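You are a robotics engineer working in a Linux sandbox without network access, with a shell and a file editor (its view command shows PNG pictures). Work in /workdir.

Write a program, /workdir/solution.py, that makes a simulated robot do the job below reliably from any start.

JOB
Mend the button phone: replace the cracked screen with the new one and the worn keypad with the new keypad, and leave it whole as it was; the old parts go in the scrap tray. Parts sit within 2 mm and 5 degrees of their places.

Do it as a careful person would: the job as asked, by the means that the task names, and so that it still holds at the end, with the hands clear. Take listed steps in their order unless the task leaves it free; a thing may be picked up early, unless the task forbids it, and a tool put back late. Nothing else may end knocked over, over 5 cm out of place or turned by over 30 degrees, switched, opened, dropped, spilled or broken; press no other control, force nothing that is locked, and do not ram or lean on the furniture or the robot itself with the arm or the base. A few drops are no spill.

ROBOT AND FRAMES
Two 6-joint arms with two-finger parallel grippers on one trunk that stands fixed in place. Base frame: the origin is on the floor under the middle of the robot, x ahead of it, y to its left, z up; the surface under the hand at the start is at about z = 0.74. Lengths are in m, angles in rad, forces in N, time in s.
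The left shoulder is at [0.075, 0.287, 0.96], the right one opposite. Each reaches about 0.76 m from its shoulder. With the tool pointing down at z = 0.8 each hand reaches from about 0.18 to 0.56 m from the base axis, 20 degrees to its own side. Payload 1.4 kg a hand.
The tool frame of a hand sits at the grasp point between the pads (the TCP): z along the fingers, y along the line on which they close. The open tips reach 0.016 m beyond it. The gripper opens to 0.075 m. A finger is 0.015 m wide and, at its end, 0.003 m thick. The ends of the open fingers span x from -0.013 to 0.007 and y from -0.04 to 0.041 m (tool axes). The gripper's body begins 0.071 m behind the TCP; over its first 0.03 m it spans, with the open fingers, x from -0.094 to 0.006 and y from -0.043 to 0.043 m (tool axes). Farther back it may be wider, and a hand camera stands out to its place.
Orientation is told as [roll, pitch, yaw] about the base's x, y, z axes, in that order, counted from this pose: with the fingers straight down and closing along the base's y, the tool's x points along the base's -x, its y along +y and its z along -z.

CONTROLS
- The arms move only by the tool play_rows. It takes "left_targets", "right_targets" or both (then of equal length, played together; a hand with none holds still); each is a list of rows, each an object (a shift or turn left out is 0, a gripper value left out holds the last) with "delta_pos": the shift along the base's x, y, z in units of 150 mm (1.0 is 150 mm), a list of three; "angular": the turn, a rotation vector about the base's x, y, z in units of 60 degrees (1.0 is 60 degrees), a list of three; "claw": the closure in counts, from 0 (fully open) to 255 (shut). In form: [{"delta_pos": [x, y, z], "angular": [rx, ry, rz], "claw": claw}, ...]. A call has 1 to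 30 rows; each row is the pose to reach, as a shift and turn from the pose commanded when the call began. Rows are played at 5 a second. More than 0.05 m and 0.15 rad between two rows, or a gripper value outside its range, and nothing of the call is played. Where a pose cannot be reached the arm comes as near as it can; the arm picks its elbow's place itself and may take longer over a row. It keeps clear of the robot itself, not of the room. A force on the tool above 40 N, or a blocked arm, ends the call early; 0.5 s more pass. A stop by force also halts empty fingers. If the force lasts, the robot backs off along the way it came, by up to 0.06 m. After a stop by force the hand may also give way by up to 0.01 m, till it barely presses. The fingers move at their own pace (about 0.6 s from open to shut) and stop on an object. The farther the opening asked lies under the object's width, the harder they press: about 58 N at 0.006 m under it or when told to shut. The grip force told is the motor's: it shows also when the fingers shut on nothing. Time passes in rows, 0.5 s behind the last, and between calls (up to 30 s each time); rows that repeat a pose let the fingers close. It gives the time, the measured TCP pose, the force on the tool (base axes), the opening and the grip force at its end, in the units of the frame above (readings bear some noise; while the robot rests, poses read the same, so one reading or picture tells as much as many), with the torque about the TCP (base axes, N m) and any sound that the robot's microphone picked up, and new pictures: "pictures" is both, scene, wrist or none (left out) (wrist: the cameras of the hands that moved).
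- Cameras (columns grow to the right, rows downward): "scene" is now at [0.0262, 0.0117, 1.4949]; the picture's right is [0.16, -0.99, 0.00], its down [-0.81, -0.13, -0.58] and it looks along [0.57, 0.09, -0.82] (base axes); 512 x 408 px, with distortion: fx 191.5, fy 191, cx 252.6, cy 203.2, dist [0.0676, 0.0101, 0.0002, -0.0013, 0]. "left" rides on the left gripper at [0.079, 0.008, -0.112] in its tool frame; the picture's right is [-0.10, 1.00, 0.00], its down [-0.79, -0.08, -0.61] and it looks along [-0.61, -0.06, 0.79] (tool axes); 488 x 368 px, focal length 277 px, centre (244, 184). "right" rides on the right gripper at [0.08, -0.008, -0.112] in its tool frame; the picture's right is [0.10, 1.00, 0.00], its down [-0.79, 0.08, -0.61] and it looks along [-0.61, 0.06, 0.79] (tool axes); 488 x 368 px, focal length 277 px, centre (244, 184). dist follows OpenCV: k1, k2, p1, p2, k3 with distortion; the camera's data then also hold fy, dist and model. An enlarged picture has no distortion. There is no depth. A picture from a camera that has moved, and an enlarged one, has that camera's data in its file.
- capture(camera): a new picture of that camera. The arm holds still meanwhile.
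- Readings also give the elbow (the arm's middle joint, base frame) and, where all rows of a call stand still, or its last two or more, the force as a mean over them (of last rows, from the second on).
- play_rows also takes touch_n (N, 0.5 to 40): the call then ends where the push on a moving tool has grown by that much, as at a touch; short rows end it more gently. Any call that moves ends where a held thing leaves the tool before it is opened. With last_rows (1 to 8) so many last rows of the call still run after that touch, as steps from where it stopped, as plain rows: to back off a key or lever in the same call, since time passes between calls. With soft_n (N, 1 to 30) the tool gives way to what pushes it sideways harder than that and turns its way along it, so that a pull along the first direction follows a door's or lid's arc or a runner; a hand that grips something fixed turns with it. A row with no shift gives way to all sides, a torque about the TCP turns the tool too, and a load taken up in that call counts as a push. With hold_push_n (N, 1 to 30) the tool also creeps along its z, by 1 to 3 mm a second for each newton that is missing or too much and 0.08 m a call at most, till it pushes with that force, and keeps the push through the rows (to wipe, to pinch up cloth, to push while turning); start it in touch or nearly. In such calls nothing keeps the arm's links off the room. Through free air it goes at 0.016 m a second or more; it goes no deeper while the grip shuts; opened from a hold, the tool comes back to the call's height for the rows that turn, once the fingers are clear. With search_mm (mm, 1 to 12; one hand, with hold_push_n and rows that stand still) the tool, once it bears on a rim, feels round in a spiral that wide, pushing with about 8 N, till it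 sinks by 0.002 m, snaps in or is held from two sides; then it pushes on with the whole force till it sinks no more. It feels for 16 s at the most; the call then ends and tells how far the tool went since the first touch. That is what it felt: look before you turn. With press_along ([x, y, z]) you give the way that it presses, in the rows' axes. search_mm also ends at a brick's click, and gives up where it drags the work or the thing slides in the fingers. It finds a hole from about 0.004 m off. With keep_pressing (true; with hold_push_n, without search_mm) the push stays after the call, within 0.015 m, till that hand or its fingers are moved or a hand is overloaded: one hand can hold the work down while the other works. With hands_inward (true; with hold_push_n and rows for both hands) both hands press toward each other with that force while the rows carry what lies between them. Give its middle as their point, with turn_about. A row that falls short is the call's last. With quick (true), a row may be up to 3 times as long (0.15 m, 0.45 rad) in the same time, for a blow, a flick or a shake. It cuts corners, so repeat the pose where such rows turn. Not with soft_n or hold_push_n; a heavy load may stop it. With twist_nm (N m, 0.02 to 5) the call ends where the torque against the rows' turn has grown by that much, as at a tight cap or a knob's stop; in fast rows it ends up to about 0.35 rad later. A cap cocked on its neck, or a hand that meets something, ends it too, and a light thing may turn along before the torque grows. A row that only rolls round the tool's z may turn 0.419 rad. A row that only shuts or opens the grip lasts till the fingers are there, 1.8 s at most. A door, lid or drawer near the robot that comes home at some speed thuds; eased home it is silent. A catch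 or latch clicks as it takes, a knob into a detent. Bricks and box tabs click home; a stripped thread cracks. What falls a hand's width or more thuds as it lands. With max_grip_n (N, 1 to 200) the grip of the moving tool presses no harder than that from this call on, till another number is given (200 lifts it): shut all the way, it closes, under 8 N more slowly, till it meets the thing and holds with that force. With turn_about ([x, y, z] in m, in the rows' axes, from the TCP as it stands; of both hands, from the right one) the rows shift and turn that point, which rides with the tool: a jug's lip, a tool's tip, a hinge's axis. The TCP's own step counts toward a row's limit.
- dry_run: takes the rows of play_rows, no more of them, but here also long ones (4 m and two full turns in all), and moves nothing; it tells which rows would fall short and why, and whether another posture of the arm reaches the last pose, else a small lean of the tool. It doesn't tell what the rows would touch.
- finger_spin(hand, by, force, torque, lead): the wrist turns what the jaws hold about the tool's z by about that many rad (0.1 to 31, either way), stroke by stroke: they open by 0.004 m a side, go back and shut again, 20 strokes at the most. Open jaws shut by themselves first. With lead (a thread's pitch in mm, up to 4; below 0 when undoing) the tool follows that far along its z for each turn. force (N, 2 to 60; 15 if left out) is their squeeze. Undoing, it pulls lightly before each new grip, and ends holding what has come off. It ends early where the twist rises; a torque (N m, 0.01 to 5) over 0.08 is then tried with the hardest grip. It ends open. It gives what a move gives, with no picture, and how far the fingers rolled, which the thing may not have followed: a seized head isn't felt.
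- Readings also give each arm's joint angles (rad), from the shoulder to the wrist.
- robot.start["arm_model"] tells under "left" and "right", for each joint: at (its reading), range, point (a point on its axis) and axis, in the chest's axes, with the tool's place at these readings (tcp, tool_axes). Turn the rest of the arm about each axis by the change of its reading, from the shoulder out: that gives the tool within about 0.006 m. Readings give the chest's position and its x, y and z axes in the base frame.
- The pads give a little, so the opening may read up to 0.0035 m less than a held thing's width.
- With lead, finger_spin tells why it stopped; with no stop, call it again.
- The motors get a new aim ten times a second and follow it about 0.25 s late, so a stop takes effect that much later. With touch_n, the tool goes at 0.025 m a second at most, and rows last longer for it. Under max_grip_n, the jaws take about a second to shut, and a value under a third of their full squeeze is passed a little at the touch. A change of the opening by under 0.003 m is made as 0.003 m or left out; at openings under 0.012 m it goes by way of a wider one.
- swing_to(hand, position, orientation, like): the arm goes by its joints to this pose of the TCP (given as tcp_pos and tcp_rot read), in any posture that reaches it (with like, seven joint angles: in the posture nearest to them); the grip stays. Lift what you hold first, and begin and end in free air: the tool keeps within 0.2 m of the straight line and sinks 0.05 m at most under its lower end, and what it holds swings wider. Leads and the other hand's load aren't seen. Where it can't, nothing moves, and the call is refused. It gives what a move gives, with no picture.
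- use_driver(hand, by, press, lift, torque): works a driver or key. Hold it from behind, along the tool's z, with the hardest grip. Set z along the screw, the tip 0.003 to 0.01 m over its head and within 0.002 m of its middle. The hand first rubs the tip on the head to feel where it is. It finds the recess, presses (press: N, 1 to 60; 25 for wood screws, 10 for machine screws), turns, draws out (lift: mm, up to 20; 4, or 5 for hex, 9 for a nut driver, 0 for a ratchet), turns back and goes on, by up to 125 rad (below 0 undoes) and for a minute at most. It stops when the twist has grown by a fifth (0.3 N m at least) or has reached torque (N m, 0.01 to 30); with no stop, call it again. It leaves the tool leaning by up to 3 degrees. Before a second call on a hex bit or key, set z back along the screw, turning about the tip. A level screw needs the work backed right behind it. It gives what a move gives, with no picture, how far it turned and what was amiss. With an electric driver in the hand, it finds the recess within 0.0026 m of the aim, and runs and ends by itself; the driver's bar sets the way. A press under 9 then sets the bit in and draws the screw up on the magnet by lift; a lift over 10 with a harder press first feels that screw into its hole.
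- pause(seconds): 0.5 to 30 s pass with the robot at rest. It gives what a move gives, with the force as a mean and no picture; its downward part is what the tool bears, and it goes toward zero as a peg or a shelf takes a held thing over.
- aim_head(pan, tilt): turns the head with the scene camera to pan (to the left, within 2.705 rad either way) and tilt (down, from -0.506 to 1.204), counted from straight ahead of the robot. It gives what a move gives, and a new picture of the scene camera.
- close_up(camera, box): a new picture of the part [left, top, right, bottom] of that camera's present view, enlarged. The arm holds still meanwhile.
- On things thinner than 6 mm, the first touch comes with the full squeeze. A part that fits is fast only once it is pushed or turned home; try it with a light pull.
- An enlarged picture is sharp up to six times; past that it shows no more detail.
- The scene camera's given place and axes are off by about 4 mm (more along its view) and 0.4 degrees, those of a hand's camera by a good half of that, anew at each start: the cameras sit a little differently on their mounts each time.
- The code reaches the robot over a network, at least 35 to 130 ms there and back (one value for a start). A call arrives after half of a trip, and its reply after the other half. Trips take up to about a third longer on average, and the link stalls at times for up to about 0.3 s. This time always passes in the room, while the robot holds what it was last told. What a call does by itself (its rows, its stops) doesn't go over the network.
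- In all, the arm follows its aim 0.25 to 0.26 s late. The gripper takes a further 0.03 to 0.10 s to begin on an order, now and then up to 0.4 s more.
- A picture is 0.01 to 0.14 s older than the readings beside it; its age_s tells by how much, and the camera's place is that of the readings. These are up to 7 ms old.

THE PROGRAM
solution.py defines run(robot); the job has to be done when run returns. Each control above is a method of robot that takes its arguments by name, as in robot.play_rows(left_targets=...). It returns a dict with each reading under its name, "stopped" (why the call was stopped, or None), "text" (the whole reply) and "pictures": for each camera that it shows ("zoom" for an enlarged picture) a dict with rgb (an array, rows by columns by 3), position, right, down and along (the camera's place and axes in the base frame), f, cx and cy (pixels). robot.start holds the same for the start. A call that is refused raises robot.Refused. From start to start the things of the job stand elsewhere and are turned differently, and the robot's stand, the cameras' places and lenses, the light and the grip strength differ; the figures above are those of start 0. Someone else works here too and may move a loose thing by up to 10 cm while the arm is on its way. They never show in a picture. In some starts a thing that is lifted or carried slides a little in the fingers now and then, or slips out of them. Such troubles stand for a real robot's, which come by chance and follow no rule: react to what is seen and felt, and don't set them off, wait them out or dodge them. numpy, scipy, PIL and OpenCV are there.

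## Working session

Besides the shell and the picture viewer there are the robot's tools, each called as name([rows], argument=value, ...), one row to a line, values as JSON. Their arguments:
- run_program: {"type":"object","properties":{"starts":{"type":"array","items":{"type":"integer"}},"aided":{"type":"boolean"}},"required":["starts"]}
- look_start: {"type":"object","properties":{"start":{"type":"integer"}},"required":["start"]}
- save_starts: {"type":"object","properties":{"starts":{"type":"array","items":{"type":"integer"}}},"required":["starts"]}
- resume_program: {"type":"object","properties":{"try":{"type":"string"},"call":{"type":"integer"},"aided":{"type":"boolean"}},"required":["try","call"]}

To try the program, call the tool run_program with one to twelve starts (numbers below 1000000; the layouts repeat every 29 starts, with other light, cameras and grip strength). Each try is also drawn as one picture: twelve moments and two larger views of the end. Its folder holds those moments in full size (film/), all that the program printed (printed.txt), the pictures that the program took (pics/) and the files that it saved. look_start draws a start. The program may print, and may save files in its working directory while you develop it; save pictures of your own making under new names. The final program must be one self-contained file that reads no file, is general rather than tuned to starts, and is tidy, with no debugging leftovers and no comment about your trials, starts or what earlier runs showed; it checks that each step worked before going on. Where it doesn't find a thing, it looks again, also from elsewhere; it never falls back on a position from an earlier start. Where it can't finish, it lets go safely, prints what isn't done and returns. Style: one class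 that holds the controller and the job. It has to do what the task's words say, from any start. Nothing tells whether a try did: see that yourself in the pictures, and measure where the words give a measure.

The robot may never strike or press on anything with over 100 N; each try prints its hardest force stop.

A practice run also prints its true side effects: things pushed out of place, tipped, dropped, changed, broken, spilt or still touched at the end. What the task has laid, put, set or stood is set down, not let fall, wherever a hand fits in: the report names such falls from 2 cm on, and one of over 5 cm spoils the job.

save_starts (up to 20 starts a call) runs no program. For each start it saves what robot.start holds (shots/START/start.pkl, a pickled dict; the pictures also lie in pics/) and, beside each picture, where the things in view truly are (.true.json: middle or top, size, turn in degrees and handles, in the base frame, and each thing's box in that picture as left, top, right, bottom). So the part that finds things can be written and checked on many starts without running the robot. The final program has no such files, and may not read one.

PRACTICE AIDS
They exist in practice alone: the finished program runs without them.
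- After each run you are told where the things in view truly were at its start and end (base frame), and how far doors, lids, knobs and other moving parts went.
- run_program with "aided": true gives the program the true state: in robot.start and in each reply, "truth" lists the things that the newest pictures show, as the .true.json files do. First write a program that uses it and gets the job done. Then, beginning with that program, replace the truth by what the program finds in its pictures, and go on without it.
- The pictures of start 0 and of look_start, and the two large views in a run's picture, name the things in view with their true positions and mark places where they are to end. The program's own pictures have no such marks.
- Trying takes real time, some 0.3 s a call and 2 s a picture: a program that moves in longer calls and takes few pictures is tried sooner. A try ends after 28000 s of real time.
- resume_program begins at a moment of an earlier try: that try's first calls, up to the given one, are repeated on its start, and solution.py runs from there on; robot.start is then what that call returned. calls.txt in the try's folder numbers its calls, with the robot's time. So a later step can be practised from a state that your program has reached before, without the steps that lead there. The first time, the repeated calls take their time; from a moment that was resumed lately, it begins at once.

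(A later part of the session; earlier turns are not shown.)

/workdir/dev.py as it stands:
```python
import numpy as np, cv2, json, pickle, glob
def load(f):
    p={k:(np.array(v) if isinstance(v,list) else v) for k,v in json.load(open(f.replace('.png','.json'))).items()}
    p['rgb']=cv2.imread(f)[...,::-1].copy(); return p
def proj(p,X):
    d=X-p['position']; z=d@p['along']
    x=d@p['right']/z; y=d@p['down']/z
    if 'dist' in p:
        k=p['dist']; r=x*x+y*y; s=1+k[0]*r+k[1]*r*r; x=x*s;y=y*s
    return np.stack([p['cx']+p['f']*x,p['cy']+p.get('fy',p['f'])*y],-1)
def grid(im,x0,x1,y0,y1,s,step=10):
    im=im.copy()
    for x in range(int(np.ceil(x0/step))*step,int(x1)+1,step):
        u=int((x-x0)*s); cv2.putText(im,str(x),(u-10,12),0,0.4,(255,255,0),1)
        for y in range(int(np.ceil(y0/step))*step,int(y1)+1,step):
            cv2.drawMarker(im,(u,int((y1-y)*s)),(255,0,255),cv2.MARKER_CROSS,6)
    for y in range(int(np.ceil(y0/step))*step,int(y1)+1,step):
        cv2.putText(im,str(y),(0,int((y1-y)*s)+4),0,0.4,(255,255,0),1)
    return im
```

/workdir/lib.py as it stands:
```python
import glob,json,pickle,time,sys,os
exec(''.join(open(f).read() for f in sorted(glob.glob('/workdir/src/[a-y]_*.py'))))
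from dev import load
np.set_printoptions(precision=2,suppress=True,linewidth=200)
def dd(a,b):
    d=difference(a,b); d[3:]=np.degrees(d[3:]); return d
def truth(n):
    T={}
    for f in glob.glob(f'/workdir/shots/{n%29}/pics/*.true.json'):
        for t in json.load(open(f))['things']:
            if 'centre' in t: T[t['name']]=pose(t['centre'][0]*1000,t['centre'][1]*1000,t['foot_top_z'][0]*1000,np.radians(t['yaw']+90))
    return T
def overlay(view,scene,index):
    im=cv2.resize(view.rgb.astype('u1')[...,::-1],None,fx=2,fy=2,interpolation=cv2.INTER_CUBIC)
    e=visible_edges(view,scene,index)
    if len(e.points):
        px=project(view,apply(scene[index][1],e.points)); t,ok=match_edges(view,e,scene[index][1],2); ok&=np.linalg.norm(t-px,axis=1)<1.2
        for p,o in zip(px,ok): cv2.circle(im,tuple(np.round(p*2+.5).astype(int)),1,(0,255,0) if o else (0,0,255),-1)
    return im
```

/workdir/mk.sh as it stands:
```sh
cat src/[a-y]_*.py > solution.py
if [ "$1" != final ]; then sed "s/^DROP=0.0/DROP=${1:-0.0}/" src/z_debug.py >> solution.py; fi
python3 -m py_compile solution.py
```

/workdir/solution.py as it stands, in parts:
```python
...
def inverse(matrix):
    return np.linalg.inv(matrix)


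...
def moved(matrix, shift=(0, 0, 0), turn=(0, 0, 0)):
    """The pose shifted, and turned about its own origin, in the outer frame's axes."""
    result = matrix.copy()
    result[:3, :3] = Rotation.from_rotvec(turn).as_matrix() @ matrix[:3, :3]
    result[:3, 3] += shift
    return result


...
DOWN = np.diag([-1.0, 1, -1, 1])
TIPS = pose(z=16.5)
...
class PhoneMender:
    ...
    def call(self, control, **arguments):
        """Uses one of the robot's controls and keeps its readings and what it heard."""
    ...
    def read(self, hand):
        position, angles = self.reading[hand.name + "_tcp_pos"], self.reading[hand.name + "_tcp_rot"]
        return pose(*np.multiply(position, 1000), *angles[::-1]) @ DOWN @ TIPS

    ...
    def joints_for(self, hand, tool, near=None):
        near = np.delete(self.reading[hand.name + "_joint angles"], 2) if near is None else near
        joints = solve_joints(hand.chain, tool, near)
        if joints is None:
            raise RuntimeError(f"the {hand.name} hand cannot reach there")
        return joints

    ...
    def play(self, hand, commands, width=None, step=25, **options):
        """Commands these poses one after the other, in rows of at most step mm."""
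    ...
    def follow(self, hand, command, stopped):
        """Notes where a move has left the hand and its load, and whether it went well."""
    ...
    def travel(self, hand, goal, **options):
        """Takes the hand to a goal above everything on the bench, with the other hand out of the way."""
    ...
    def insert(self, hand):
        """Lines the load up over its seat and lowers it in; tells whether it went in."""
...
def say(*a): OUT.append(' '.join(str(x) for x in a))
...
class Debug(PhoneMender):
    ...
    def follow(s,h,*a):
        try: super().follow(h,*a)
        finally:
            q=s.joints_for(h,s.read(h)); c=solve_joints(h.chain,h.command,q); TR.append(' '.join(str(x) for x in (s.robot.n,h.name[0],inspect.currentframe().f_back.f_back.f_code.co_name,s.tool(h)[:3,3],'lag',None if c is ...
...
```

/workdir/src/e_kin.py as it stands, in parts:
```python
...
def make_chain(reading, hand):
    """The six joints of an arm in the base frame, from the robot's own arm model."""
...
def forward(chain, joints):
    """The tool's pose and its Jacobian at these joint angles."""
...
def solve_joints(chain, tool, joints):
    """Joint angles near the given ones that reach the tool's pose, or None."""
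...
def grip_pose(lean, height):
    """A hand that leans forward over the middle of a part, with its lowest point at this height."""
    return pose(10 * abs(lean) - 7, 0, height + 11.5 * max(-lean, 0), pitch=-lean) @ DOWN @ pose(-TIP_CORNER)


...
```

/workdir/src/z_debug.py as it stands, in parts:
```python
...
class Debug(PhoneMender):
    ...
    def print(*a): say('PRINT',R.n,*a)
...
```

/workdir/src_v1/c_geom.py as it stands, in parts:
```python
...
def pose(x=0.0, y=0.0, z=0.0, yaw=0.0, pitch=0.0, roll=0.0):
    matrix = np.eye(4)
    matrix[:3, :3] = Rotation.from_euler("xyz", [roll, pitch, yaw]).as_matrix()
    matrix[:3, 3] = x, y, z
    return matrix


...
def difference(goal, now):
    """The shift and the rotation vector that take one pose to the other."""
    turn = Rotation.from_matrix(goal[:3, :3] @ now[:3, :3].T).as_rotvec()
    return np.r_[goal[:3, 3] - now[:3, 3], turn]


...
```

run_program(starts=[21,22,23,24], aided=true)

```text
start 21: the program ran to its end; ended at 454 s after 344 calls; force stops 0; side effects: none; picture: runs/021_start21/film.png
truly, at the start (base frame, m): new screen middle [0.47, -0.158, 0.756], turned -104.0 degrees; new keypad middle [0.388, -0.138, 0.757], turned -104.0 degrees; front shell middle [0.47, 0.02, 0.77], turned -90.0 degrees; cracked screen middle [0.496, 0.02, 0.769], turned -90.0 degrees; worn keypad middle [0.444, 0.02, 0.77], turned -90.0 degrees; mend scrap top [0.475, 0.22, 0.744], turned -90.0 degrees; small parts mat middle [0.429, -0.148, 0.746], turned -104.0 degrees; scrap tray middle [0.475, 0.22, 0.752], turned -90.0 degrees; press plate middle [0.445, -0.392, 0.756], turned -90.0 degrees; thumb nut middle [0.547, -0.32, 0.747], turned 0.0 degrees; leaflet middle [0.718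, 0.103, 0.873], turned -107.0 degrees; thumb nut middle [0.547, -0.375, 0.747], turned 0.0 degrees
truly, at the end (base frame, m): new screen middle [0.47, -0.158, 0.756], turned -104.0 degrees; new keypad middle [0.388, -0.138, 0.757], turned -104.0 degrees; front shell middle [0.33, 0.337, 0.744], turned -90.0 degrees; cracked screen middle [0.508, 0.221, 0.747], turned -101.0 degrees; worn keypad middle [0.33, 0.02, 0.744], turned -90.0 degrees; mend scrap top [0.475, 0.22, 0.744], turned -90.0 degrees; press plate middle [0.445, -0.392, 0.756], turned -90.0 degrees; press base middle [0.445, -0.6, 0.767], turned -90.0 degrees; scrap tray middle [0.475, 0.22, 0.752], turned -90.0 degrees; thumb nut middle [0.547, -0.375, 0.747], turned 0.0 degrees; thumb nut middle [0.547, -0.43, 0.747], turned 0.0 degrees; thumb nut middle [0.547, -0.32, 0.747], turned 0.0 degrees; thumb nut middle [0.547, -0.485, 0.747], turned 0.0 degrees; small parts mat middle [0.429, -0.148, 0.746], turned -104.0 degrees
97 the scrap tray is not where it was; 131 the scrap tray is not where it was; 163 the scrap tray is not where it was; 196 the scrap tray is not where it was; 231 the scrap tray is not where it was; 263 the scrap tray is not where it was; 301 the scrap tray is not where it was; 332 the scrap tray is not where it was; 344 Not done: scrapping the worn keypad; fitting the new screen; fitting the new keypad; snapping the front shell on; checking that the old parts lie in the tray

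start 22: the program ran to its end; ended at 1011 s after 328 calls; force stops 0; side effects: none; picture: runs/021_start22/film.png
truly, at the start (base frame, m): new screen middle [0.575, -0.279, 0.756], turned -118.0 degrees; new keypad middle [0.501, -0.239, 0.757], turned -118.0 degrees; front shell middle [0.47, -0.08, 0.77], turned -90.0 degrees; cracked screen middle [0.496, -0.08, 0.769], turned -90.0 degrees; worn keypad middle [0.444, -0.08, 0.77], turned -90.0 degrees; mend scrap top [0.475, 0.12, 0.744], turned -90.0 degrees; small parts mat middle [0.538, -0.259, 0.746], turned -118.0 degrees; scrap tray middle [0.475, 0.12, 0.752], turned -90.0 degrees; press plate middle [0.445, -0.492, 0.756], turned -90.0 degrees; thumb nut middle [0.547, -0.42, 0.747], turned 0.0 degrees; thumb nut middle [0.547, -0.475, 0.747], turned 0.0 degrees; thumb nut middle [0.547, -0.53, 0.747], turned 0.0 degrees
truly, at the end (base frame, m): new screen middle [0.575, -0.279, 0.756], turned -118.0 degrees; new keypad middle [0.501, -0.239, 0.757], turned -118.0 degrees; front shell middle [0.331, -0.18, 0.744], turned -90.0 degrees; cracked screen middle [0.445, 0.122, 0.747], turned -43.0 degrees; worn keypad middle [0.491, 0.12, 0.752], turned -113.0 degrees; mend scrap top [0.475, 0.12, 0.744], turned -90.0 degrees; press plate middle [0.445, -0.492, 0.756], turned -90.0 degrees; thumb nut middle [0.547, -0.42, 0.747], turned 0.0 degrees; thumb nut middle [0.547, -0.475, 0.747], turned 0.0 degrees; thumb nut middle [0.547, -0.53, 0.747], turned 0.0 degrees; small parts mat middle [0.538, -0.259, 0.746], turned -118.0 degrees; thumb nut middle [0.547, -0.585, 0.747], turned 0.0 degrees; press base middle [0.445, -0.7, 0.767], turned -90.0 degrees; scrap tray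 middle [0.475, 0.12, 0.752], turned -90.0 degrees
97 the scrap tray is not where it was; 165 the worn keypad was not found; 192 the worn keypad was not found; 219 the worn keypad was not found; 246 the worn keypad was not found; 273 the worn keypad was not found; 300 the worn keypad was not found; 327 the worn keypad was not found; 328 Not done: scrapping the worn keypad; fitting the new screen; fitting the new keypad; snapping the front shell on; checking that the old parts lie in the tray

start 23: the program ran to its end; ended at 568 s after 473 calls; force stops 0; side effects: none; picture: runs/021_start23/film.png
truly, at the start (base frame, m): new screen middle [0.514, -0.117, 0.756], turned -98.0 degrees; new keypad middle [0.431, -0.106, 0.757], turned -98.0 degrees; front shell middle [0.52, 0.02, 0.77], turned -90.0 degrees; cracked screen middle [0.546, 0.02, 0.769], turned -90.0 degrees; worn keypad middle [0.494, 0.02, 0.77], turned -90.0 degrees; mend scrap top [0.525, 0.22, 0.744], turned -90.0 degrees; small parts mat middle [0.472, -0.111, 0.746], turned -98.0 degrees; scrap tray middle [0.525, 0.22, 0.752], turned -90.0 degrees; press plate middle [0.495, -0.392, 0.756], turned -90.0 degrees; thumb nut middle [0.597, -0.32, 0.747], turned 0.0 degrees; thumb nut middle [0.597, -0.375, 0.747], turned 0.0 degrees
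truly, at the end (base frame, m): new screen middle [0.514, -0.117, 0.756], turned -98.0 degrees; new keypad middle [0.431, -0.106, 0.757], turned -98.0 degrees; front shell middle [0.368, 0.118, 0.744], turned -90.0 degrees; cracked screen middle [0.56, 0.221, 0.747], turned -98.0 degrees; worn keypad middle [0.381, 0.022, 0.744], turned -90.0 degrees; mend scrap top [0.525, 0.22, 0.744], turned -90.0 degrees; press plate middle [0.495, -0.392, 0.756], turned -90.0 degrees; press base middle [0.495, -0.6, 0.767], turned -90.0 degrees; scrap tray middle [0.525, 0.22, 0.752], turned -90.0 degrees; thumb nut middle [0.597, -0.375, 0.747], turned 0.0 degrees; thumb nut middle [0.597, -0.43, 0.747], turned 0.0 degrees; thumb nut middle [0.597, -0.32, 0.747], turned 0.0 degrees; thumb nut middle [0.597, -0.485, 0.747], turned 0.0 degrees; small parts mat middle [0.472, -0.111, 0.746], turned -98.0 degrees
105 the fingers missed the cracked screen; 128 the fingers missed the cracked screen; 202 the scrap tray is not where it was; 244 the scrap tray is not where it was; 282 the scrap tray is not where it was; 321 the scrap tray is not where it was; 353 the scrap tray is not where it was; 394 the scrap tray is not where it was; 426 the scrap tray is not where it was; 461 the scrap tray is not where it was; 473 Not done: scrapping the worn keypad; fitting the new screen; fitting the new keypad; snapping the front shell on; checking that the old parts lie in the tray

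start 24: the program ran to its end; ended at 429 s after 348 calls; force stops 0; side effects: none; picture: runs/021_start24/film.png
truly, at the start (base frame, m): new screen middle [0.539, -0.111, 0.756], turned -74.0 degrees; new keypad middle [0.458, -0.134, 0.757], turned -74.0 degrees; front shell middle [0.47, 0.02, 0.77], turned -90.0 degrees; cracked screen middle [0.496, 0.02, 0.769], turned -90.0 degrees; worn keypad middle [0.444, 0.02, 0.77], turned -90.0 degrees; mend scrap top [0.475, 0.22, 0.744], turned -90.0 degrees; press plate middle [0.445, -0.392, 0.756], turned -90.0 degrees; scrap tray middle [0.475, 0.22, 0.752], turned -90.0 degrees; press base middle [0.445, -0.6, 0.767], turned -90.0 degrees; thumb nut middle [0.547, -0.43, 0.747], turned 0.0 degrees; thumb nut middle [0.547, -0.485, 0.747], turned 0.0 degrees; thumb nut middle [0.547, -0.375, 0.747], turned 0.0 degrees; thumb nut middle [0.547, -0.32, 0.747], turned 0.0 degrees; small parts mat middle [0.498, -0.123, 0.746], turned -74.0 degrees; glued phone middle [0.42, -0.79, 0.745], turned -90.0 degrees
truly, at the end (base frame, m): new screen middle [0.539, -0.111, 0.756], turned -74.0 degrees; new keypad middle [0.458, -0.134, 0.757], turned -74.0 degrees; front shell middle [0.328, -0.083, 0.744], turned -90.0 degrees; cracked screen middle [0.509, 0.222, 0.747], turned -99.0 degrees; worn keypad middle [0.327, 0.017, 0.744], turned -90.0 degrees; mend scrap top [0.475, 0.22, 0.744], turned -90.0 degrees; press plate middle [0.445, -0.392, 0.756], turned -90.0 degrees; press base middle [0.445, -0.6, 0.767], turned -90.0 degrees; thumb nut middle [0.547, -0.375, 0.747], turned 0.0 degrees; scrap tray middle [0.475, 0.22, 0.752], turned -90.0 degrees; thumb nut middle [0.547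, -0.43, 0.747], turned 0.0 degrees; thumb nut middle [0.547, -0.32, 0.747], turned 0.0 degrees; thumb nut middle [0.547, -0.485, 0.747], turned 0.0 degrees; small parts mat middle [0.498, -0.123, 0.746], turned -74.0 degrees
103 the scrap tray is not where it was; 134 the scrap tray is not where it was; 166 the scrap tray is not where it was; 200 the scrap tray is not where it was; 233 the scrap tray is not where it was; 266 the scrap tray is not where it was; 299 the scrap tray is not where it was; 336 the scrap tray is not where it was; 348 Not done: scrapping the worn keypad; fitting the new screen; fitting the new keypad; snapping the front shell on; checking that the old parts lie in the tray
```

```bash
cd /workdir && grep -E "^(8[0-9]|9[0-9]|10[0-5]) " runs/021_start23/trace.txt | cut -c1-140 | tail -12; awk '/GRIP.*cracked/{f=1} f{print} /missed/{if(f)exit}' runs/021_start23/log.txt | cut -c1-150 | tail -14; echo; grep -E "GRIP|spot.*(worn|tray)|lower|picked" runs/021_start22/log.txt | cut -c1-150 | sed -n 6,30p
```

```text
92 l nudge [542.3  21.9 768.1] lag [ 0 -1 -3  2  1  5] [-1.4, 0.2, 0.1] w58.9 0.1
94 l nudge [543.2  21.4 771.0] lag [-1  1  3 -5 -4  4] [-1.2, 1.1, -0.1] w58.9 0.1
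95 l nudge [543.1  21.6 768.1] lag [ 2 -1 -4  3  2  5] [0.9, -0.5, 0.3] w58.9 0.1
96 l nudge [543.3  22.1 768.1] lag [  1   0 -10   9   2   4] [1.8, -1.0, 0.2] w58.9 0.0
97 l nudge [543.0  21.7 768.1] lag [ -1   1 -16  14  -4  -2] [1.0, 0.1, -0.2] w58.9 0.1
98 l nudge [542.8  20.9 770.7] lag [ -1   2 -13  10  -4  -4] [-0.8, 1.1, -1.4] w58.9 0.0
99 l nudge [542.8  20.4 770.6] lag [-1 -2  9 -7  2 -5] [-1.3, 0.2, -0.6] w58.9 0.1
100 l nudge [543.6  21.1 770.4] lag [ 1 -1 12 -8  4 -4] [0.3, 0.3, 0.3] w58.9 0.1
101 l nudge [544.1  21.6 769.9] lag [ 2  1 10 -5  6 -4] [0.7, 0.1, -0.6] w58.9 0.0
103 l shut [542.7  21.2 767.9] lag [ 0  1  1  1  5 -6] [-0.8, 1.6, 0.7] w49.9 18.2
104 l shut [542.7  21.2 767.9] lag [ 0  1  1  1  5 -6] [-1.8, 1.5, -0.5] w49.9 18.2
105 l pick [542.7  21.0 768.0] lag [ 0  0  3  0  5 -6] [-0.8, 0.8, -0.4] w58.9 0.1
GRIP 68 cracked screen [540.5  21.4 766.0   0.0   0.0  -0.1] left [0.0, 0.42, 0.0] z 3.7 open 18 cost 0.5 0s
  sight 72 phone 0.87 [-0.5  0.0  0.4  0.1  0.1 -0.1]
GRIP 72 cracked screen [540.5  21.4 766.0   0.0   0.0  -0.1] left [0.0, 0.42, 0.0] z 3.7 open 18 cost 0.5 0s
  settle [-1.2  0.9 -1.7  0.1  0.2  0.1] 0 [-1.2  0.9 -1.7  0.1  0.2  0.1]
  sight 74 phone 0.89 [ 0.1 -0.8 -0.2 -0.1 -0.1  0.1]
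  settle [ 0.1  0.4  2.6 -0.1  0.0  0.0] 8 [ 1.4 -0.0  3.4 -0.5  0.1 -0.0]
  sight 84 phone 0.92 [0.5 1.6 0.1 0.1 0.1 0.2]
  settle [ 0.9 -1.7  3.4 -0.5  0.0 -0.2] 8 [-1.1  0.5 -1.7 -0.1  0.2 -0.1]
  sight 93 phone 0.92 [ 0.2 -0.6  0.4 -0.1 -0.0 -0.1]
  settle [-1.3  1.0 -2.1  0.0  0.3  0.0] 8 [ 0.7  0.2  0.2 -0.2 -0.1  0.0]
  sight 102 phone 0.91 [ 0.1  0.7 -0.2  0.1 -0.0  0.0]
PRINT 105 Mishap: the fingers missed the cracked screen

GRIP 44 cracked screen [495.4 -85.2 766.0   0.0   0.0  -0.6] right [0.0, 0.42, 0.0] z 3.7 open 18 cost 0.5 0s
GRIP 48 cracked screen [495.4 -85.2 766.0   0.0   0.0  -0.6] right [0.0, 0.42, 0.0] z 3.7 open 18 cost 0.5 0s
 picked 59 w 40.0 corner [-3.3  0.1  1.4] [  0.6 -24.5   0.1]
  spot 63 scrap tray True [1.38] [ 1.7  5.5  0.0  0.0  0.0 -0.2] 
  lower 3 [0.0, 0.8, 5.0] z 746.6
GRIP 73 worn keypad [443.4 -84.7 766.0   0.0   0.0  -0.6] left [0.0, 0.42, 0.0] z 3.7 open 18 cost 0.5 0s
GRIP 82 worn keypad [443.4 -84.7 766.0   0.0   0.0  -0.6] left [0.0, 0.42, 0.0] z 3.7 open 18 cost 0.5 0s
 picked 93 w 40.0 corner [-3.8 -0.0  0.4] [  0.1 -23.7   0.2]
  spot 97 scrap tray False [1.06]  
  lower 2 [-0.3, -0.5, 2.3] z 743.0
  spot 106 worn keypad True [1.25, 1.67] [ 0.8  1.2 -2.0 -0.2 -0.2  0.2] 
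  spot o111 scrap tray True [1.74] [-1.7 -5.5  0.0  0.0  0.0  0.2] 
  spot o111 worn keypad True [1.81] [ 0.9  1.7 -1.0  2.3  0.2  0.5] 
GRIP 111 worn keypad [328.4 -82.1 740.0   1.8  -0.2  34.5] left [0.0, 0.18, 0.0] z 2.3 open 18 cost 0.2 0s
  spot 114 worn keypad True [1.71] [-0.8  0.2 -1.0 -1.6 -0.4 -0.5] 
GRIP 114 worn keypad [327.6 -81.9 738.9   0.1  -0.2  34.0] left [0.0, 0.18, 0.0] z 2.3 open 18 cost 0.2 0s
 picked 123 w 40.0 corner [-5.4 -0.1  0.5] [ -0.1 -10.3   0.2]
  spot 127 scrap tray True [1.27] [-18.7  10.1   0.0   0.0   0.0  -0.9] 
  lower 3 [-0.6, -0.4, 2.4] z 742.3
  spot 137 worn keypad False [0.63, 0.82, 0.45, 0.85]  
  spot o142 scrap tray True [1.7] [ 18.8 -10.1   0.0   0.0   0.0   0.9] 
  spot o142 worn keypad False [0.99, 1.22, 0.57, 1.04]  
  spot o142 worn keypad False [1.16, 1.18, 1.18, 0.95]  
  spot o142 worn keypad False [1.13]  
  spot 145 worn keypad False [1.06, 0.98, 1.05, 0.94]  
```

```bash
cd /workdir && grep -E "^(7[3-9]|8[0-9]|9[01]) " runs/021_start23/trace.txt | cut -c1-100; python3 - <<'E'
from lib import *
r=pickle.load(open('shots/23/start.pkl','rb')); c=make_chain(r,'left')
q=solve_joints(c,pose(540,21,766)@grip_pose(0.42,1.2),c.at); print(q); print(forward(c,q)[1])
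E
```

```text
73 l move [542.1  22.4 779.1] lag [ 3 10 -6  3  3 -3] [-1.2, -0.3, 0.3] w58.9 0.2
75 l move [543.5  21.8 772.3] lag [ 3 14  2 -3  3  2] [-0.4, 1.2, 1.1] w58.9 0.0
76 l nudge [544.1  21.7 770.3] lag [ 1 -1  3  0 -1  1] [0.4, -0.2, 0.5] w58.9 0.1
77 l nudge [542.6  22.4 769.2] lag [ 0  1 -1 -1 -3  2] [-2.4, 1.9, 0.2] w58.9 0.0
78 l nudge [545.1  21.4 772.0] lag [  2  -5  17 -14  -2   0] [0.6, 1.0, 0.2] w58.9 0.0
79 l nudge [542.3  23.3 765.8] lag [ 1  3 -6  4 -4 -2] [1.0, -0.6, -0.6] w58.9 0.0
80 l nudge [543.7  21.8 770.5] lag [-1 -1  4 -5 -9 -3] [-1.9, 0.5, 0.4] w58.9 0.0
81 l nudge [542.3  20.7 768.8] lag [-1  0 -1 -2 -5 -3] [0.5, -0.9, 0.5] w58.9 0.0
82 l nudge [543.6  21.2 768.5] lag [ 2  1 -8  9  7  0] [0.9, -0.5, 0.8] w58.9 0.1
83 l nudge [544.8  21.4 773.1] lag [ 0  0  8 -5  2  1] [-2.8, 0.8, -0.1] w58.9 0.1
85 l nudge [542.7  20.7 770.4] lag [ 0  1  4 -4  7  4] [0.2, -0.7, -0.3] w58.9 0.0
86 l nudge [541.8  22.4 766.8] lag [-1 -2 -3 -1  2  4] [1.2, -1.4, -0.6] w58.9 0.1
87 l nudge [541.5  22.0 766.8] lag [ -1   0 -11   5   2   4] [0.8, -0.3, -0.3] w58.9 0.1
88 l nudge [544.1  20.6 772.1] lag [ 0 -1  2 -5  2  4] [-1.9, 1.0, 0.1] w58.9 0.0
89 l nudge [545.2  20.7 772.3] lag [ 2  1  6 -3  5  5] [0.7, -0.6, 0.9] w58.9 0.0
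90 l nudge [544.7  20.4 771.9] lag [ 0 -1 13 -6  0  5] [0.5, -0.2, -0.5] w58.9 0.0
91 l nudge [542.1  22.3 767.0] lag [ 0  1 -2  2  1  5] [0.9, -1.1, -1.1] w58.9 0.2
[0.56 1.1  0.93 0.75 1.79 0.52]
[[-279.   -161.8  -262.77 -215.67   91.32   -0.04]
 [-482.66  100.69  163.53  134.22  158.94  -43.98]
 [  -0.   -537.17 -301.5   -55.41   17.01   -0.02]
 [   0.      0.53    0.53    0.53    0.79   -0.41]
 [   0.      0.85    0.85    0.85   -0.49    0.  ]
 [  -1.      0.      0.     -0.      0.35    0.91]]
```

```bash
cd /workdir && bash mk.sh && cat >> solution.py <<'E'
class Exp(Debug):
    def jswing(s,h,q):
        tool=forward(h.chain,q)[0]; tcp = tool @ inverse(TIPS) @ DOWN
        t=s.reading['t']
        r=s.call("swing_to", hand=h.name, position=(tcp[:3, 3] / 1000).tolist(), orientation=Rotation.from_matrix(tcp[:3, :3]).as_euler("xyz").tolist(), like=np.insert(q,2,0).tolist())
        s.follow(h,tool,r['stopped']); return r['t']-t
    def mend(s):
        h=s.hands[0]; g=pose(540,21,790)@grip_pose(0.42,1.2)
        s.travel(h,g); q0=s.joints_for(h,s.read(h))
        say(1000*(q0-np.delete(s.reading['left_joint angles'],2)))
        for j in (2,3,1,4,0):
            row=[]
            for d in [2,4,6,8,10,12,10,8,6,4,2,0,-2,-4,0]:
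                if j==1: d*=2
                q=q0.copy(); q[j]+=d/1000; dt=s.jswing(h,q); e=1000*(s.joints_for(h,s.read(h))-q0)
                row.append(np.r_[d,e])
            say(j,dt); say(np.array(row).T)
Debug=Exp
E
```

```text
(no output)
```

run_program(starts=[23], aided=true)

```text
start 23: the program ran to its end; ended at 64 s after 78 calls; force stops 0; side effects: none; picture: runs/022_start23/film.png
truly, at the start (base frame, m): new screen middle [0.514, -0.117, 0.756], turned -98.0 degrees; new keypad middle [0.431, -0.106, 0.757], turned -98.0 degrees; front shell middle [0.52, 0.02, 0.77], turned -90.0 degrees; cracked screen middle [0.546, 0.02, 0.769], turned -90.0 degrees; worn keypad middle [0.494, 0.02, 0.77], turned -90.0 degrees; mend scrap top [0.525, 0.22, 0.744], turned -90.0 degrees; small parts mat middle [0.472, -0.111, 0.746], turned -98.0 degrees; scrap tray middle [0.525, 0.22, 0.752], turned -90.0 degrees; press plate middle [0.495, -0.392, 0.756], turned -90.0 degrees; thumb nut middle [0.597, -0.32, 0.747], turned 0.0 degrees; thumb nut middle [0.597, -0.375, 0.747], turned 0.0 degrees
truly, at the end (base frame, m): new screen middle [0.514, -0.117, 0.756], turned -98.0 degrees; new keypad middle [0.431, -0.106, 0.757], turned -98.0 degrees; front shell middle [0.52, 0.02, 0.77], turned -90.0 degrees; cracked screen middle [0.546, 0.02, 0.769], turned -90.0 degrees; worn keypad middle [0.494, 0.02, 0.77], turned -90.0 degrees; mend scrap top [0.525, 0.22, 0.744], turned -90.0 degrees; small parts mat middle [0.472, -0.111, 0.746], turned -98.0 degrees; scrap tray middle [0.525, 0.22, 0.752], turned -90.0 degrees; leaflet middle [0.752, 0.123, 0.873], turned -83.0 degrees; press plate middle [0.495, -0.392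, 0.756], turned -90.0 degrees; thumb nut middle [0.597, -0.32, 0.747], turned 0.0 degrees; press base middle [0.495, -0.6, 0.767], turned -90.0 degrees; thumb nut middle [0.597, -0.375, 0.747], turned 0.0 degrees; thumb nut middle [0.597, -0.43, 0.747], turned 0.0 degrees; thumb nut middle [0.597, -0.485, 0.747], turned 0.0 degrees
```

```bash
cd /workdir && cat runs/022_start23/log.txt
```

```text
[ 0.5  1.7 -2.5  2.8  1.4  1.1]
2 0.7999999999999972
[[ 2.0  4.0  6.0  8.0 10.0 12.0 10.0  8.0  6.0  4.0  2.0  0.0 -2.0 -4.0  0.0]
 [-0.8 -1.5 -0.6 -0.8 -1.5 -1.0 -0.9 -1.1 -0.4 -0.7 -1.9 -1.5 -1.2 -0.6 -0.6]
 [-0.9 -2.7 -2.5 -2.8 -3.5 -3.4 -0.7 -5.2 -2.6 -2.5 -3.2 -4.5 -4.9 -4.5 -2.0]
 [-1.8  3.8 16.2 16.5 17.8 22.4 14.3 19.9  2.8  3.7 -5.6 10.1  3.8  2.6  5.8]
 [ 0.1 -3.7 -5.9 -4.6 -7.8 -9.5  0.0 -5.7  4.7  4.7  7.2 -5.6 -3.2 -2.2 -5.1]
 [-0.3 -0.6  1.2 -0.6 -0.9  0.0 -0.9 -0.7 -1.8 -0.1 -0.7 -1.9 -1.2 -1.0 -0.2]
 [ 0.5 -0.1  1.1 -0.6  0.1  1.1  0.3 -0.9  0.7  0.6 -1.1 -1.3 -1.1 -0.5  0.1]]
3 0.8000000000000007
[[ 2.0  4.0  6.0  8.0 10.0 12.0 10.0  8.0  6.0  4.0  2.0  0.0 -2.0 -4.0  0.0]
 [-0.8 -3.0 -1.3 -1.2 -1.2  0.6 -0.9 -1.2 -0.1 -1.1 -1.1 -0.9 -2.5 -0.9 -0.1]
 [-2.2 -2.3 -5.5 -5.4 -5.3 -2.2 -3.2 -2.9 -4.5 -2.1 -2.5 -3.7 -2.7 -2.9 -3.8]
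 [ 6.9 17.7  6.3  4.9  5.2 14.3 13.2  3.3 -4.2  1.1  1.4  3.4 -7.1 -5.4  8.8]
 [-6.1 -8.1  1.8  3.2  2.8  0.6  5.0  9.0  6.8  1.6  2.7  0.5  7.1  1.4 -6.1]
 [-0.3 -1.6 -1.4 -1.4 -1.4 -0.6 -0.5 -0.1 -1.3 -1.0  0.7 -1.7 -0.6  0.3  0.1]
 [-0.1 -0.3 -1.5 -1.4 -1.4 -0.4  0.6  0.9 -0.5  1.0  1.2 -0.8 -0.2  0.4 -1.2]]
1 0.7999999999999972
[[  4.0   8.0  12.0  16.0  20.0  24.0  20.0  16.0  12.0   8.0   4.0   0.0  -4.0  -8.0   0.0]
 [ -0.5  -1.3  -0.3  -0.0  -0.7   0.7   0.6  -0.6  -0.9  -0.4  -0.1   0.0  -1.4   0.0  -0.6]
 [ -1.9   2.4   2.5   1.6   3.1   6.3   9.5   9.9  11.1  12.5   9.4   9.6  10.6  10.3   9.3]
 [ 10.3  -1.9   8.9  11.6  11.0   6.8   1.7  -8.3   8.7   7.0  -2.3  -7.7  -4.3  -4.7   4.9]
 [ -9.1  -0.1  -2.3  -5.7  -5.0  -5.5   0.4   5.7 -10.8  -4.3   2.2   7.8   2.9   0.2  -3.6]
 [  0.7  -1.5  -0.4   0.7  -0.6   0.9  -0.3   0.5  -0.7  -0.4  -0.4   0.5  -0.5  -0.2   2.1]
 [  0.3  -0.2  -0.1  -0.2  -0.5   0.4   1.2  -0.8  -0.8   1.0   0.0   0.3  -0.2   0.4  -0.1]]
4 0.7999999999999972
[[ 2.0  4.0  6.0  8.0 10.0 12.0 10.0  8.0  6.0  4.0  2.0  0.0 -2.0 -4.0  0.0]
 [-1.0 -1.3 -0.4 -1.2 -1.2 -1.8 -1.4  0.3  0.5 -0.1  0.5 -0.3 -0.2 -0.5 -1.8]
 [ 8.8  9.4  9.6  6.2  6.4  6.2  9.1  6.7  7.0  5.4  5.8  9.4  8.9  7.4  6.7]
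 [ 5.1  2.7  3.5  0.9  1.4  1.7 -3.5  0.2 -0.7  2.5  1.3  1.4  2.4  9.6  7.9]
 [-3.8 -1.9  0.5  0.6 -0.0 -0.8  3.6  0.3  1.0 -1.7 -0.8 -4.1 -4.5 -2.4 -2.8]
 [ 1.1  1.3  2.9  1.1  1.1  4.0  3.5  4.4  4.4  2.5  2.7  1.4  1.4 -1.2 -2.1]
 [-0.5  0.1  0.7 -1.3 -1.3 -1.0  0.7  0.0  0.2 -0.6 -0.0  0.2  0.3  0.8 -0.1]]
0 0.7999999999999972
[[  2.0   4.0   6.0   8.0  10.0  12.0  10.0   8.0   6.0   4.0   2.0   0.0  -2.0  -4.0   0.0]
 [  0.1   1.9   2.6   5.2   6.3   8.7   8.3   7.2   3.3   4.6   2.3   2.2   0.4  -1.2   0.1]
 [  7.4   8.4   6.5   9.5   7.4   7.6   7.4   7.6   6.6   9.1   7.7   8.0   7.4   8.5   7.6]
 [  4.5 -11.3 -10.3  -7.6   1.0   2.2   2.4   2.2   7.5   5.5   7.5   6.7   7.1   5.0   6.8]
 [  0.1  12.7   8.6   3.7  -1.1  -2.5  -2.4  -2.3  -6.1  -4.2  -5.2  -0.9  -1.4  -0.7  -1.3]
 [ -1.8   0.5   0.1  -0.5   0.4   0.5   0.4   0.7  -2.3  -2.3  -3.1  -0.7  -1.8  -2.4  -1.9]
 [  0.8   0.1  -0.2  -0.5  -0.9  -0.5  -0.9   0.0  -0.8   0.0  -2.2   3.2   2.2   0.7   2.0]]
```

```bash
cd /workdir && sed -n 4,6p runs/022_start23/calls.txt | cut -c1-330; python3 - <<'E'
from lib import *
import re
r=pickle.load(open('shots/23/start.pkl','rb')); c=make_chain(r,'left')
L=open('runs/022_start23/calls.txt').read().split('\n')
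T=open('runs/022_start23/log.txt').read()
B=[np.array([[float(x) for x in l.strip(' []').split()] for l in b.split('\n')]) for b in re.findall(r'\[\[(.*?)\]\]',T,re.S)]
obs=np.hstack(B).T
print([l[:60] for l in open('runs/022_start23/trace.txt').read().split('\n')[2:4]])
print(r['text'][:600]); print({k:r[k] for k in r if k.startswith('left')})
E
```

```text
4 7.7 s swing_to
5 8.5 s swing_to
6 9.3 s swing_to
['3 l travel [544.4  20.4 795.3] lag [  3   3  17 -13   4  -4]', '4 l mend [545.2  20.4 796.3] lag [ 1  1  4  0  0 -1] [1.2, -']
t: 0.0
left_tcp_pos: [0.2932, 0.1596, 1.0234]
left_tcp_rot: [-0.009, 0.0, 0.0]
left_wrist_force: [-1.0, 0.7, 0.5]
left_ft_torque: [0.04, 0.04, -0.01]
left_width: 0.0751
left_finger_force: 0.1
left_joint angles: [0.464, 0.155, 0.0, 1.485, 1.497, 1.564, 0.466]
left_elbow: [0.1139, 0.2729, 1.2211]
right_tcp_pos: [0.3038, -0.1354, 0.9648]
right_tcp_rot: [0.011, 0.0, 0.002]
right_wrist_force: [-0.4, 1.1, -0.1]
right_ft_torque: [-0.01, -0.01, 0.0]
right_width: 0.0751
right_finger_force: 0.0
right_joint angles: [0.515, 0.223, 0.0, 1.637, 1.278, 1.562, 0.513]
right_elbow: [0.128, -0.2611, 1.2171]
ches
{'left_tcp_pos': [0.2932, 0.1596, 1.0234], 'left_tcp_rot': [-0.009, 0.0, 0.0], 'left_wrist_force': [-1.0, 0.7, 0.5], 'left_ft_torque': [0.04, 0.04, -0.01], 'left_width': 0.0751, 'left_finger_force': 0.1, 'left_joint angles': [0.464, 0.155, 0.0, 1.485, 1.497, 1.564, 0.466], 'left_elbow': [0.1139, 0.2729, 1.2211]}
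```

```bash
cd /workdir && bash mk.sh && cat >> solution.py <<'E'
class Exp(Debug):
    def jswing(s,h,q):
        tool=forward(h.chain,q)[0]; tcp = tool @ inverse(TIPS) @ DOWN
        r=s.call("swing_to", hand=h.name, position=(tcp[:3, 3] / 1000).tolist(), orientation=Rotation.from_matrix(tcp[:3, :3]).as_euler("xyz").tolist(), like=np.insert(q,2,0).tolist())
        s.follow(h,tool,r['stopped'])
    def mend(s):
        h=s.hands[0]; g=pose(540,21,790)@grip_pose(0.42,1.2); D=[]
        def rec(k): D.append((k,h.command,s.read(h),np.delete(s.reading['left_joint angles'],2),s.reading['left_wrist_force'],s.reading['left_elbow']))
        s.travel(h,g); q0=s.joints_for(h,s.read(h)); T0=forward(h.chain,q0)[0]
        for i in range(12): s.jswing(h,q0); rec('same')
        for i in range(6): s.play(h,[T0]*2); rec('still')
        for i in range(12): s.play(h,[moved(T0,(0,0,0.02*(i+1)))]*2); rec('tiny')
        for i in range(12): s.play(h,[moved(T0,(0,0,0.3*(i+1)))]*2); rec('small')
        for i in range(12): s.play(h,[moved(T0,(0,0,0.3*(12-i)))]*8); rec('long')
        for i in range(12): s.play(h,[moved(T0,(0,0,0.3*(i+1)))]*2,touch_n=30); rec('touch')
        pickle.dump((D,h.chain),open('e.pkl','wb'))
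Debug=Exp
E
```

```text
(no output)
```

run_program(starts=[23], aided=true)

```text
start 23: the program ran to its end; ended at 82 s after 69 calls; force stops 0; side effects: none; picture: runs/023_start23/film.png
truly, at the start (base frame, m): new screen middle [0.514, -0.117, 0.756], turned -98.0 degrees; new keypad middle [0.431, -0.106, 0.757], turned -98.0 degrees; front shell middle [0.52, 0.02, 0.77], turned -90.0 degrees; cracked screen middle [0.546, 0.02, 0.769], turned -90.0 degrees; worn keypad middle [0.494, 0.02, 0.77], turned -90.0 degrees; mend scrap top [0.525, 0.22, 0.744], turned -90.0 degrees; small parts mat middle [0.472, -0.111, 0.746], turned -98.0 degrees; scrap tray middle [0.525, 0.22, 0.752], turned -90.0 degrees; press plate middle [0.495, -0.392, 0.756], turned -90.0 degrees; thumb nut middle [0.597, -0.32, 0.747], turned 0.0 degrees; thumb nut middle [0.597, -0.375, 0.747], turned 0.0 degrees
truly, at the end (base frame, m): new screen middle [0.514, -0.117, 0.756], turned -98.0 degrees; new keypad middle [0.431, -0.106, 0.757], turned -98.0 degrees; front shell middle [0.52, 0.02, 0.77], turned -90.0 degrees; cracked screen middle [0.546, 0.02, 0.769], turned -90.0 degrees; worn keypad middle [0.494, 0.02, 0.77], turned -90.0 degrees; mend scrap top [0.525, 0.22, 0.744], turned -90.0 degrees; small parts mat middle [0.472, -0.111, 0.746], turned -98.0 degrees; scrap tray middle [0.525, 0.22, 0.752], turned -90.0 degrees; leaflet middle [0.752, 0.123, 0.873], turned -83.0 degrees; press plate middle [0.495, -0.392, 0.756], turned -90.0 degrees; thumb nut middle [0.597, -0.32, 0.747], turned 0.0 degrees; press base middle [0.495, -0.6, 0.767], turned -90.0 degrees; thumb nut middle [0.597, -0.375, 0.747], turned 0.0 degrees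; thumb nut middle [0.597, -0.43, 0.747], turned 0.0 degrees; thumb nut middle [0.597, -0.485, 0.747], turned 0.0 degrees
```

```bash
cd /workdir && python3 - <<'E'
from lib import *
np.set_printoptions(precision=1,floatmode='fixed')
D,c=pickle.load(open('runs/023_start23/e.pkl','rb')); T0=D[0][1]; j0=D[0][3]
for k in dict.fromkeys(d[0] for d in D):
    R=[d for d in D if d[0]==k]; print(k)
    print(np.array([(difference(d[2],T0)*[1,1,1,1e3,1e3,1e3])[[0,1,2,4]] for d in R]).T)
    print(np.array([np.round(1000*(d[3]-j0))[1:4] for d in R]).astype(int).T)
E
```

```text
same
[[ 0.3  0.3  0.3  0.3  0.3  0.3  0.3  0.2  0.2  0.2  0.2  0.2]
 [ 0.4  0.6  0.6  0.6  0.6  0.6  0.6  0.6  0.6  0.6  0.6  0.6]
 [ 0.9  0.7  0.7  0.7  0.7  0.7  0.7  0.6  0.6  0.6  0.6  0.6]
 [-2.0 -0.0  0.0  0.0  0.0  0.0  0.0  0.0  0.0  0.0  0.0  0.0]]
[[0 0 0 0 0 0 0 0 0 0 0 0]
 [0 0 0 0 0 0 0 0 0 0 0 0]
 [0 0 0 0 0 0 0 0 0 0 0 0]]
still
[[0.2 0.2 0.1 0.1 0.1 0.1]
 [0.6 0.6 0.6 0.6 0.6 0.6]
 [0.6 0.6 0.6 0.5 0.5 0.5]
 [0.0 0.0 0.0 0.0 0.0 0.0]]
[[0 0 0 0 0 0]
 [0 0 0 0 0 0]
 [0 0 0 0 0 0]]
tiny
[[0.1 0.1 0.1 0.0 0.0 0.0 0.0 0.0 0.0 0.0 0.0 0.0]
 [0.6 0.6 0.6 0.6 0.5 0.5 0.5 0.5 0.5 0.5 0.5 0.5]
 [0.5 0.5 0.5 0.5 0.5 0.4 0.4 0.4 0.4 0.4 0.4 0.4]
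 [0.0 0.0 0.0 0.0 0.0 0.0 0.0 0.0 0.0 0.0 0.0 0.0]]
[[0 0 0 0 0 0 0 0 0 0 0 0]
 [0 0 0 0 0 0 0 0 0 0 0 0]
 [0 0 0 0 0 0 0 0 0 0 0 0]]
small
[[-0.1 -0.1  0.0  0.0  0.0 -0.1 -0.1 -0.1  0.1  0.2 -0.2 -0.2]
 [ 0.5  0.5  0.7  0.7  0.7  0.8  1.0  1.0  0.2  0.9  0.5  0.4]
 [ 0.4  0.4  0.5  0.5  0.5  0.1 -0.0 -0.0  1.7  1.4  1.4  1.5]
 [ 0.0  0.0  0.0  0.0  0.0  1.0  1.0  1.0 -1.0 -1.0 -1.0 -1.0]]
[[ 0  0  0  0  0  0  0  0  0  0  0  0]
 [ 0  0  0  0  0  2  2  2 -3 -3 -3 -3]
 [ 0  0  0  0  0  0  0  0  4  4  6  6]]
long
[[-0.1  0.0  0.0  0.1  0.1  0.1  0.3  0.2  0.4 -0.6 -0.6 -0.7]
 [ 0.4  0.0 -0.1 -0.1 -0.2 -0.2  0.0  0.0  0.3  0.9  0.9  0.7]
 [ 1.6  1.6  1.7  1.8  1.8  1.9  1.8  1.8  1.7 -0.2 -0.2 -0.2]
 [-1.0 -1.0 -1.0 -1.0 -1.0 -1.0 -1.0 -1.0 -1.0  1.0  1.0  1.0]]
[[ 0  0  0  0  0  0  0  0  0  0  0  0]
 [-3 -3 -3 -5 -5 -5 -5 -5 -5  2  2  2]
 [ 6  6  6  6  6  6  6  6  6  2  2  2]]
touch
[[-0.7 -0.7 -0.7 -0.9 -0.8 -0.8 -0.9 -0.8 -0.8 -0.7 -0.7 -0.7]
 [ 0.7  0.7  0.7  0.0  0.5  0.4  0.3  0.3  0.2  0.7  0.7  0.6]
 [-0.2 -0.2 -0.2 -0.0 -0.4 -0.3  0.4  0.5  0.4  0.7  0.7  0.8]
 [ 1.0  1.0  1.0  1.0  1.0  1.0  1.0  1.0  1.0  1.0  1.0  1.0]]
[[0 0 0 0 0 0 0 0 0 0 0 0]
 [2 2 2 2 4 4 0 0 0 0 0 0]
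 [2 2 2 2 0 0 2 2 4 4 4 4]]
```

```bash
cd /workdir && python3 - <<'E'
from lib import *
r=pickle.load(open('shots/23/start.pkl','rb')); c=make_chain(r,'right')
for x,y in((444,-130),(444,-30),(496,-30),(494,20),(546,-130),(546,20),(546,70),(620,-310)):
    o=[]
    for l in(0.18,0.3,0.42,0.54,0.66):
        q=solve_joints(c,pose(x,y,766)@grip_pose(l,1.2),c.at)
        if q is None: o.append('      -       '); continue
        J=forward(c,q)[1]; A=J[:3,2:]@np.linalg.inv(J)[2:,:3]; n=np.linalg.norm(A,axis=1)
        o.append('%.2f x%.1f z%.1f'%(q[2],n[0],n[2]))
    print(x,y,' | '.join(o))
E
```

```text
444 -130 1.58 x1.6 z1.4 | 1.75 x1.5 z1.3 | 1.90 x1.5 z1.2 | 2.03 x1.4 z1.1 | 2.16 x1.4 z1.1
444 -30 1.24 x1.5 z1.9 | 1.42 x1.4 z1.7 | 1.58 x1.3 z1.5 | 1.73 x1.3 z1.4 | 1.85 x1.2 z1.3
496 -30 0.80 x2.0 z3.5 | 1.09 x1.6 z2.4 | 1.30 x1.5 z2.0 | 1.48 x1.4 z1.7 | 1.63 x1.3 z1.6
494 20       -        | 0.77 x1.9 z3.9 | 1.05 x1.5 z2.6 | 1.26 x1.4 z2.1 | 1.43 x1.3 z1.9
546 -130 0.78 x2.3 z3.7 | 1.10 x1.8 z2.4 | 1.33 x1.7 z1.9 | 1.53 x1.6 z1.7 | 1.69 x1.5 z1.5
546 20       -        |       -        | 0.41 x4.3 z12.6 | 0.88 x1.8 z3.5 | 1.13 x1.5 z2.6
546 70       -        |       -        |       -        |       -        | 0.75 x1.8 z4.5
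620 -310       -        | 0.48 x4.0 z8.6 | 0.97 x2.1 z3.0 | 1.25 x1.8 z2.3 | 1.46 x1.7 z1.9
```

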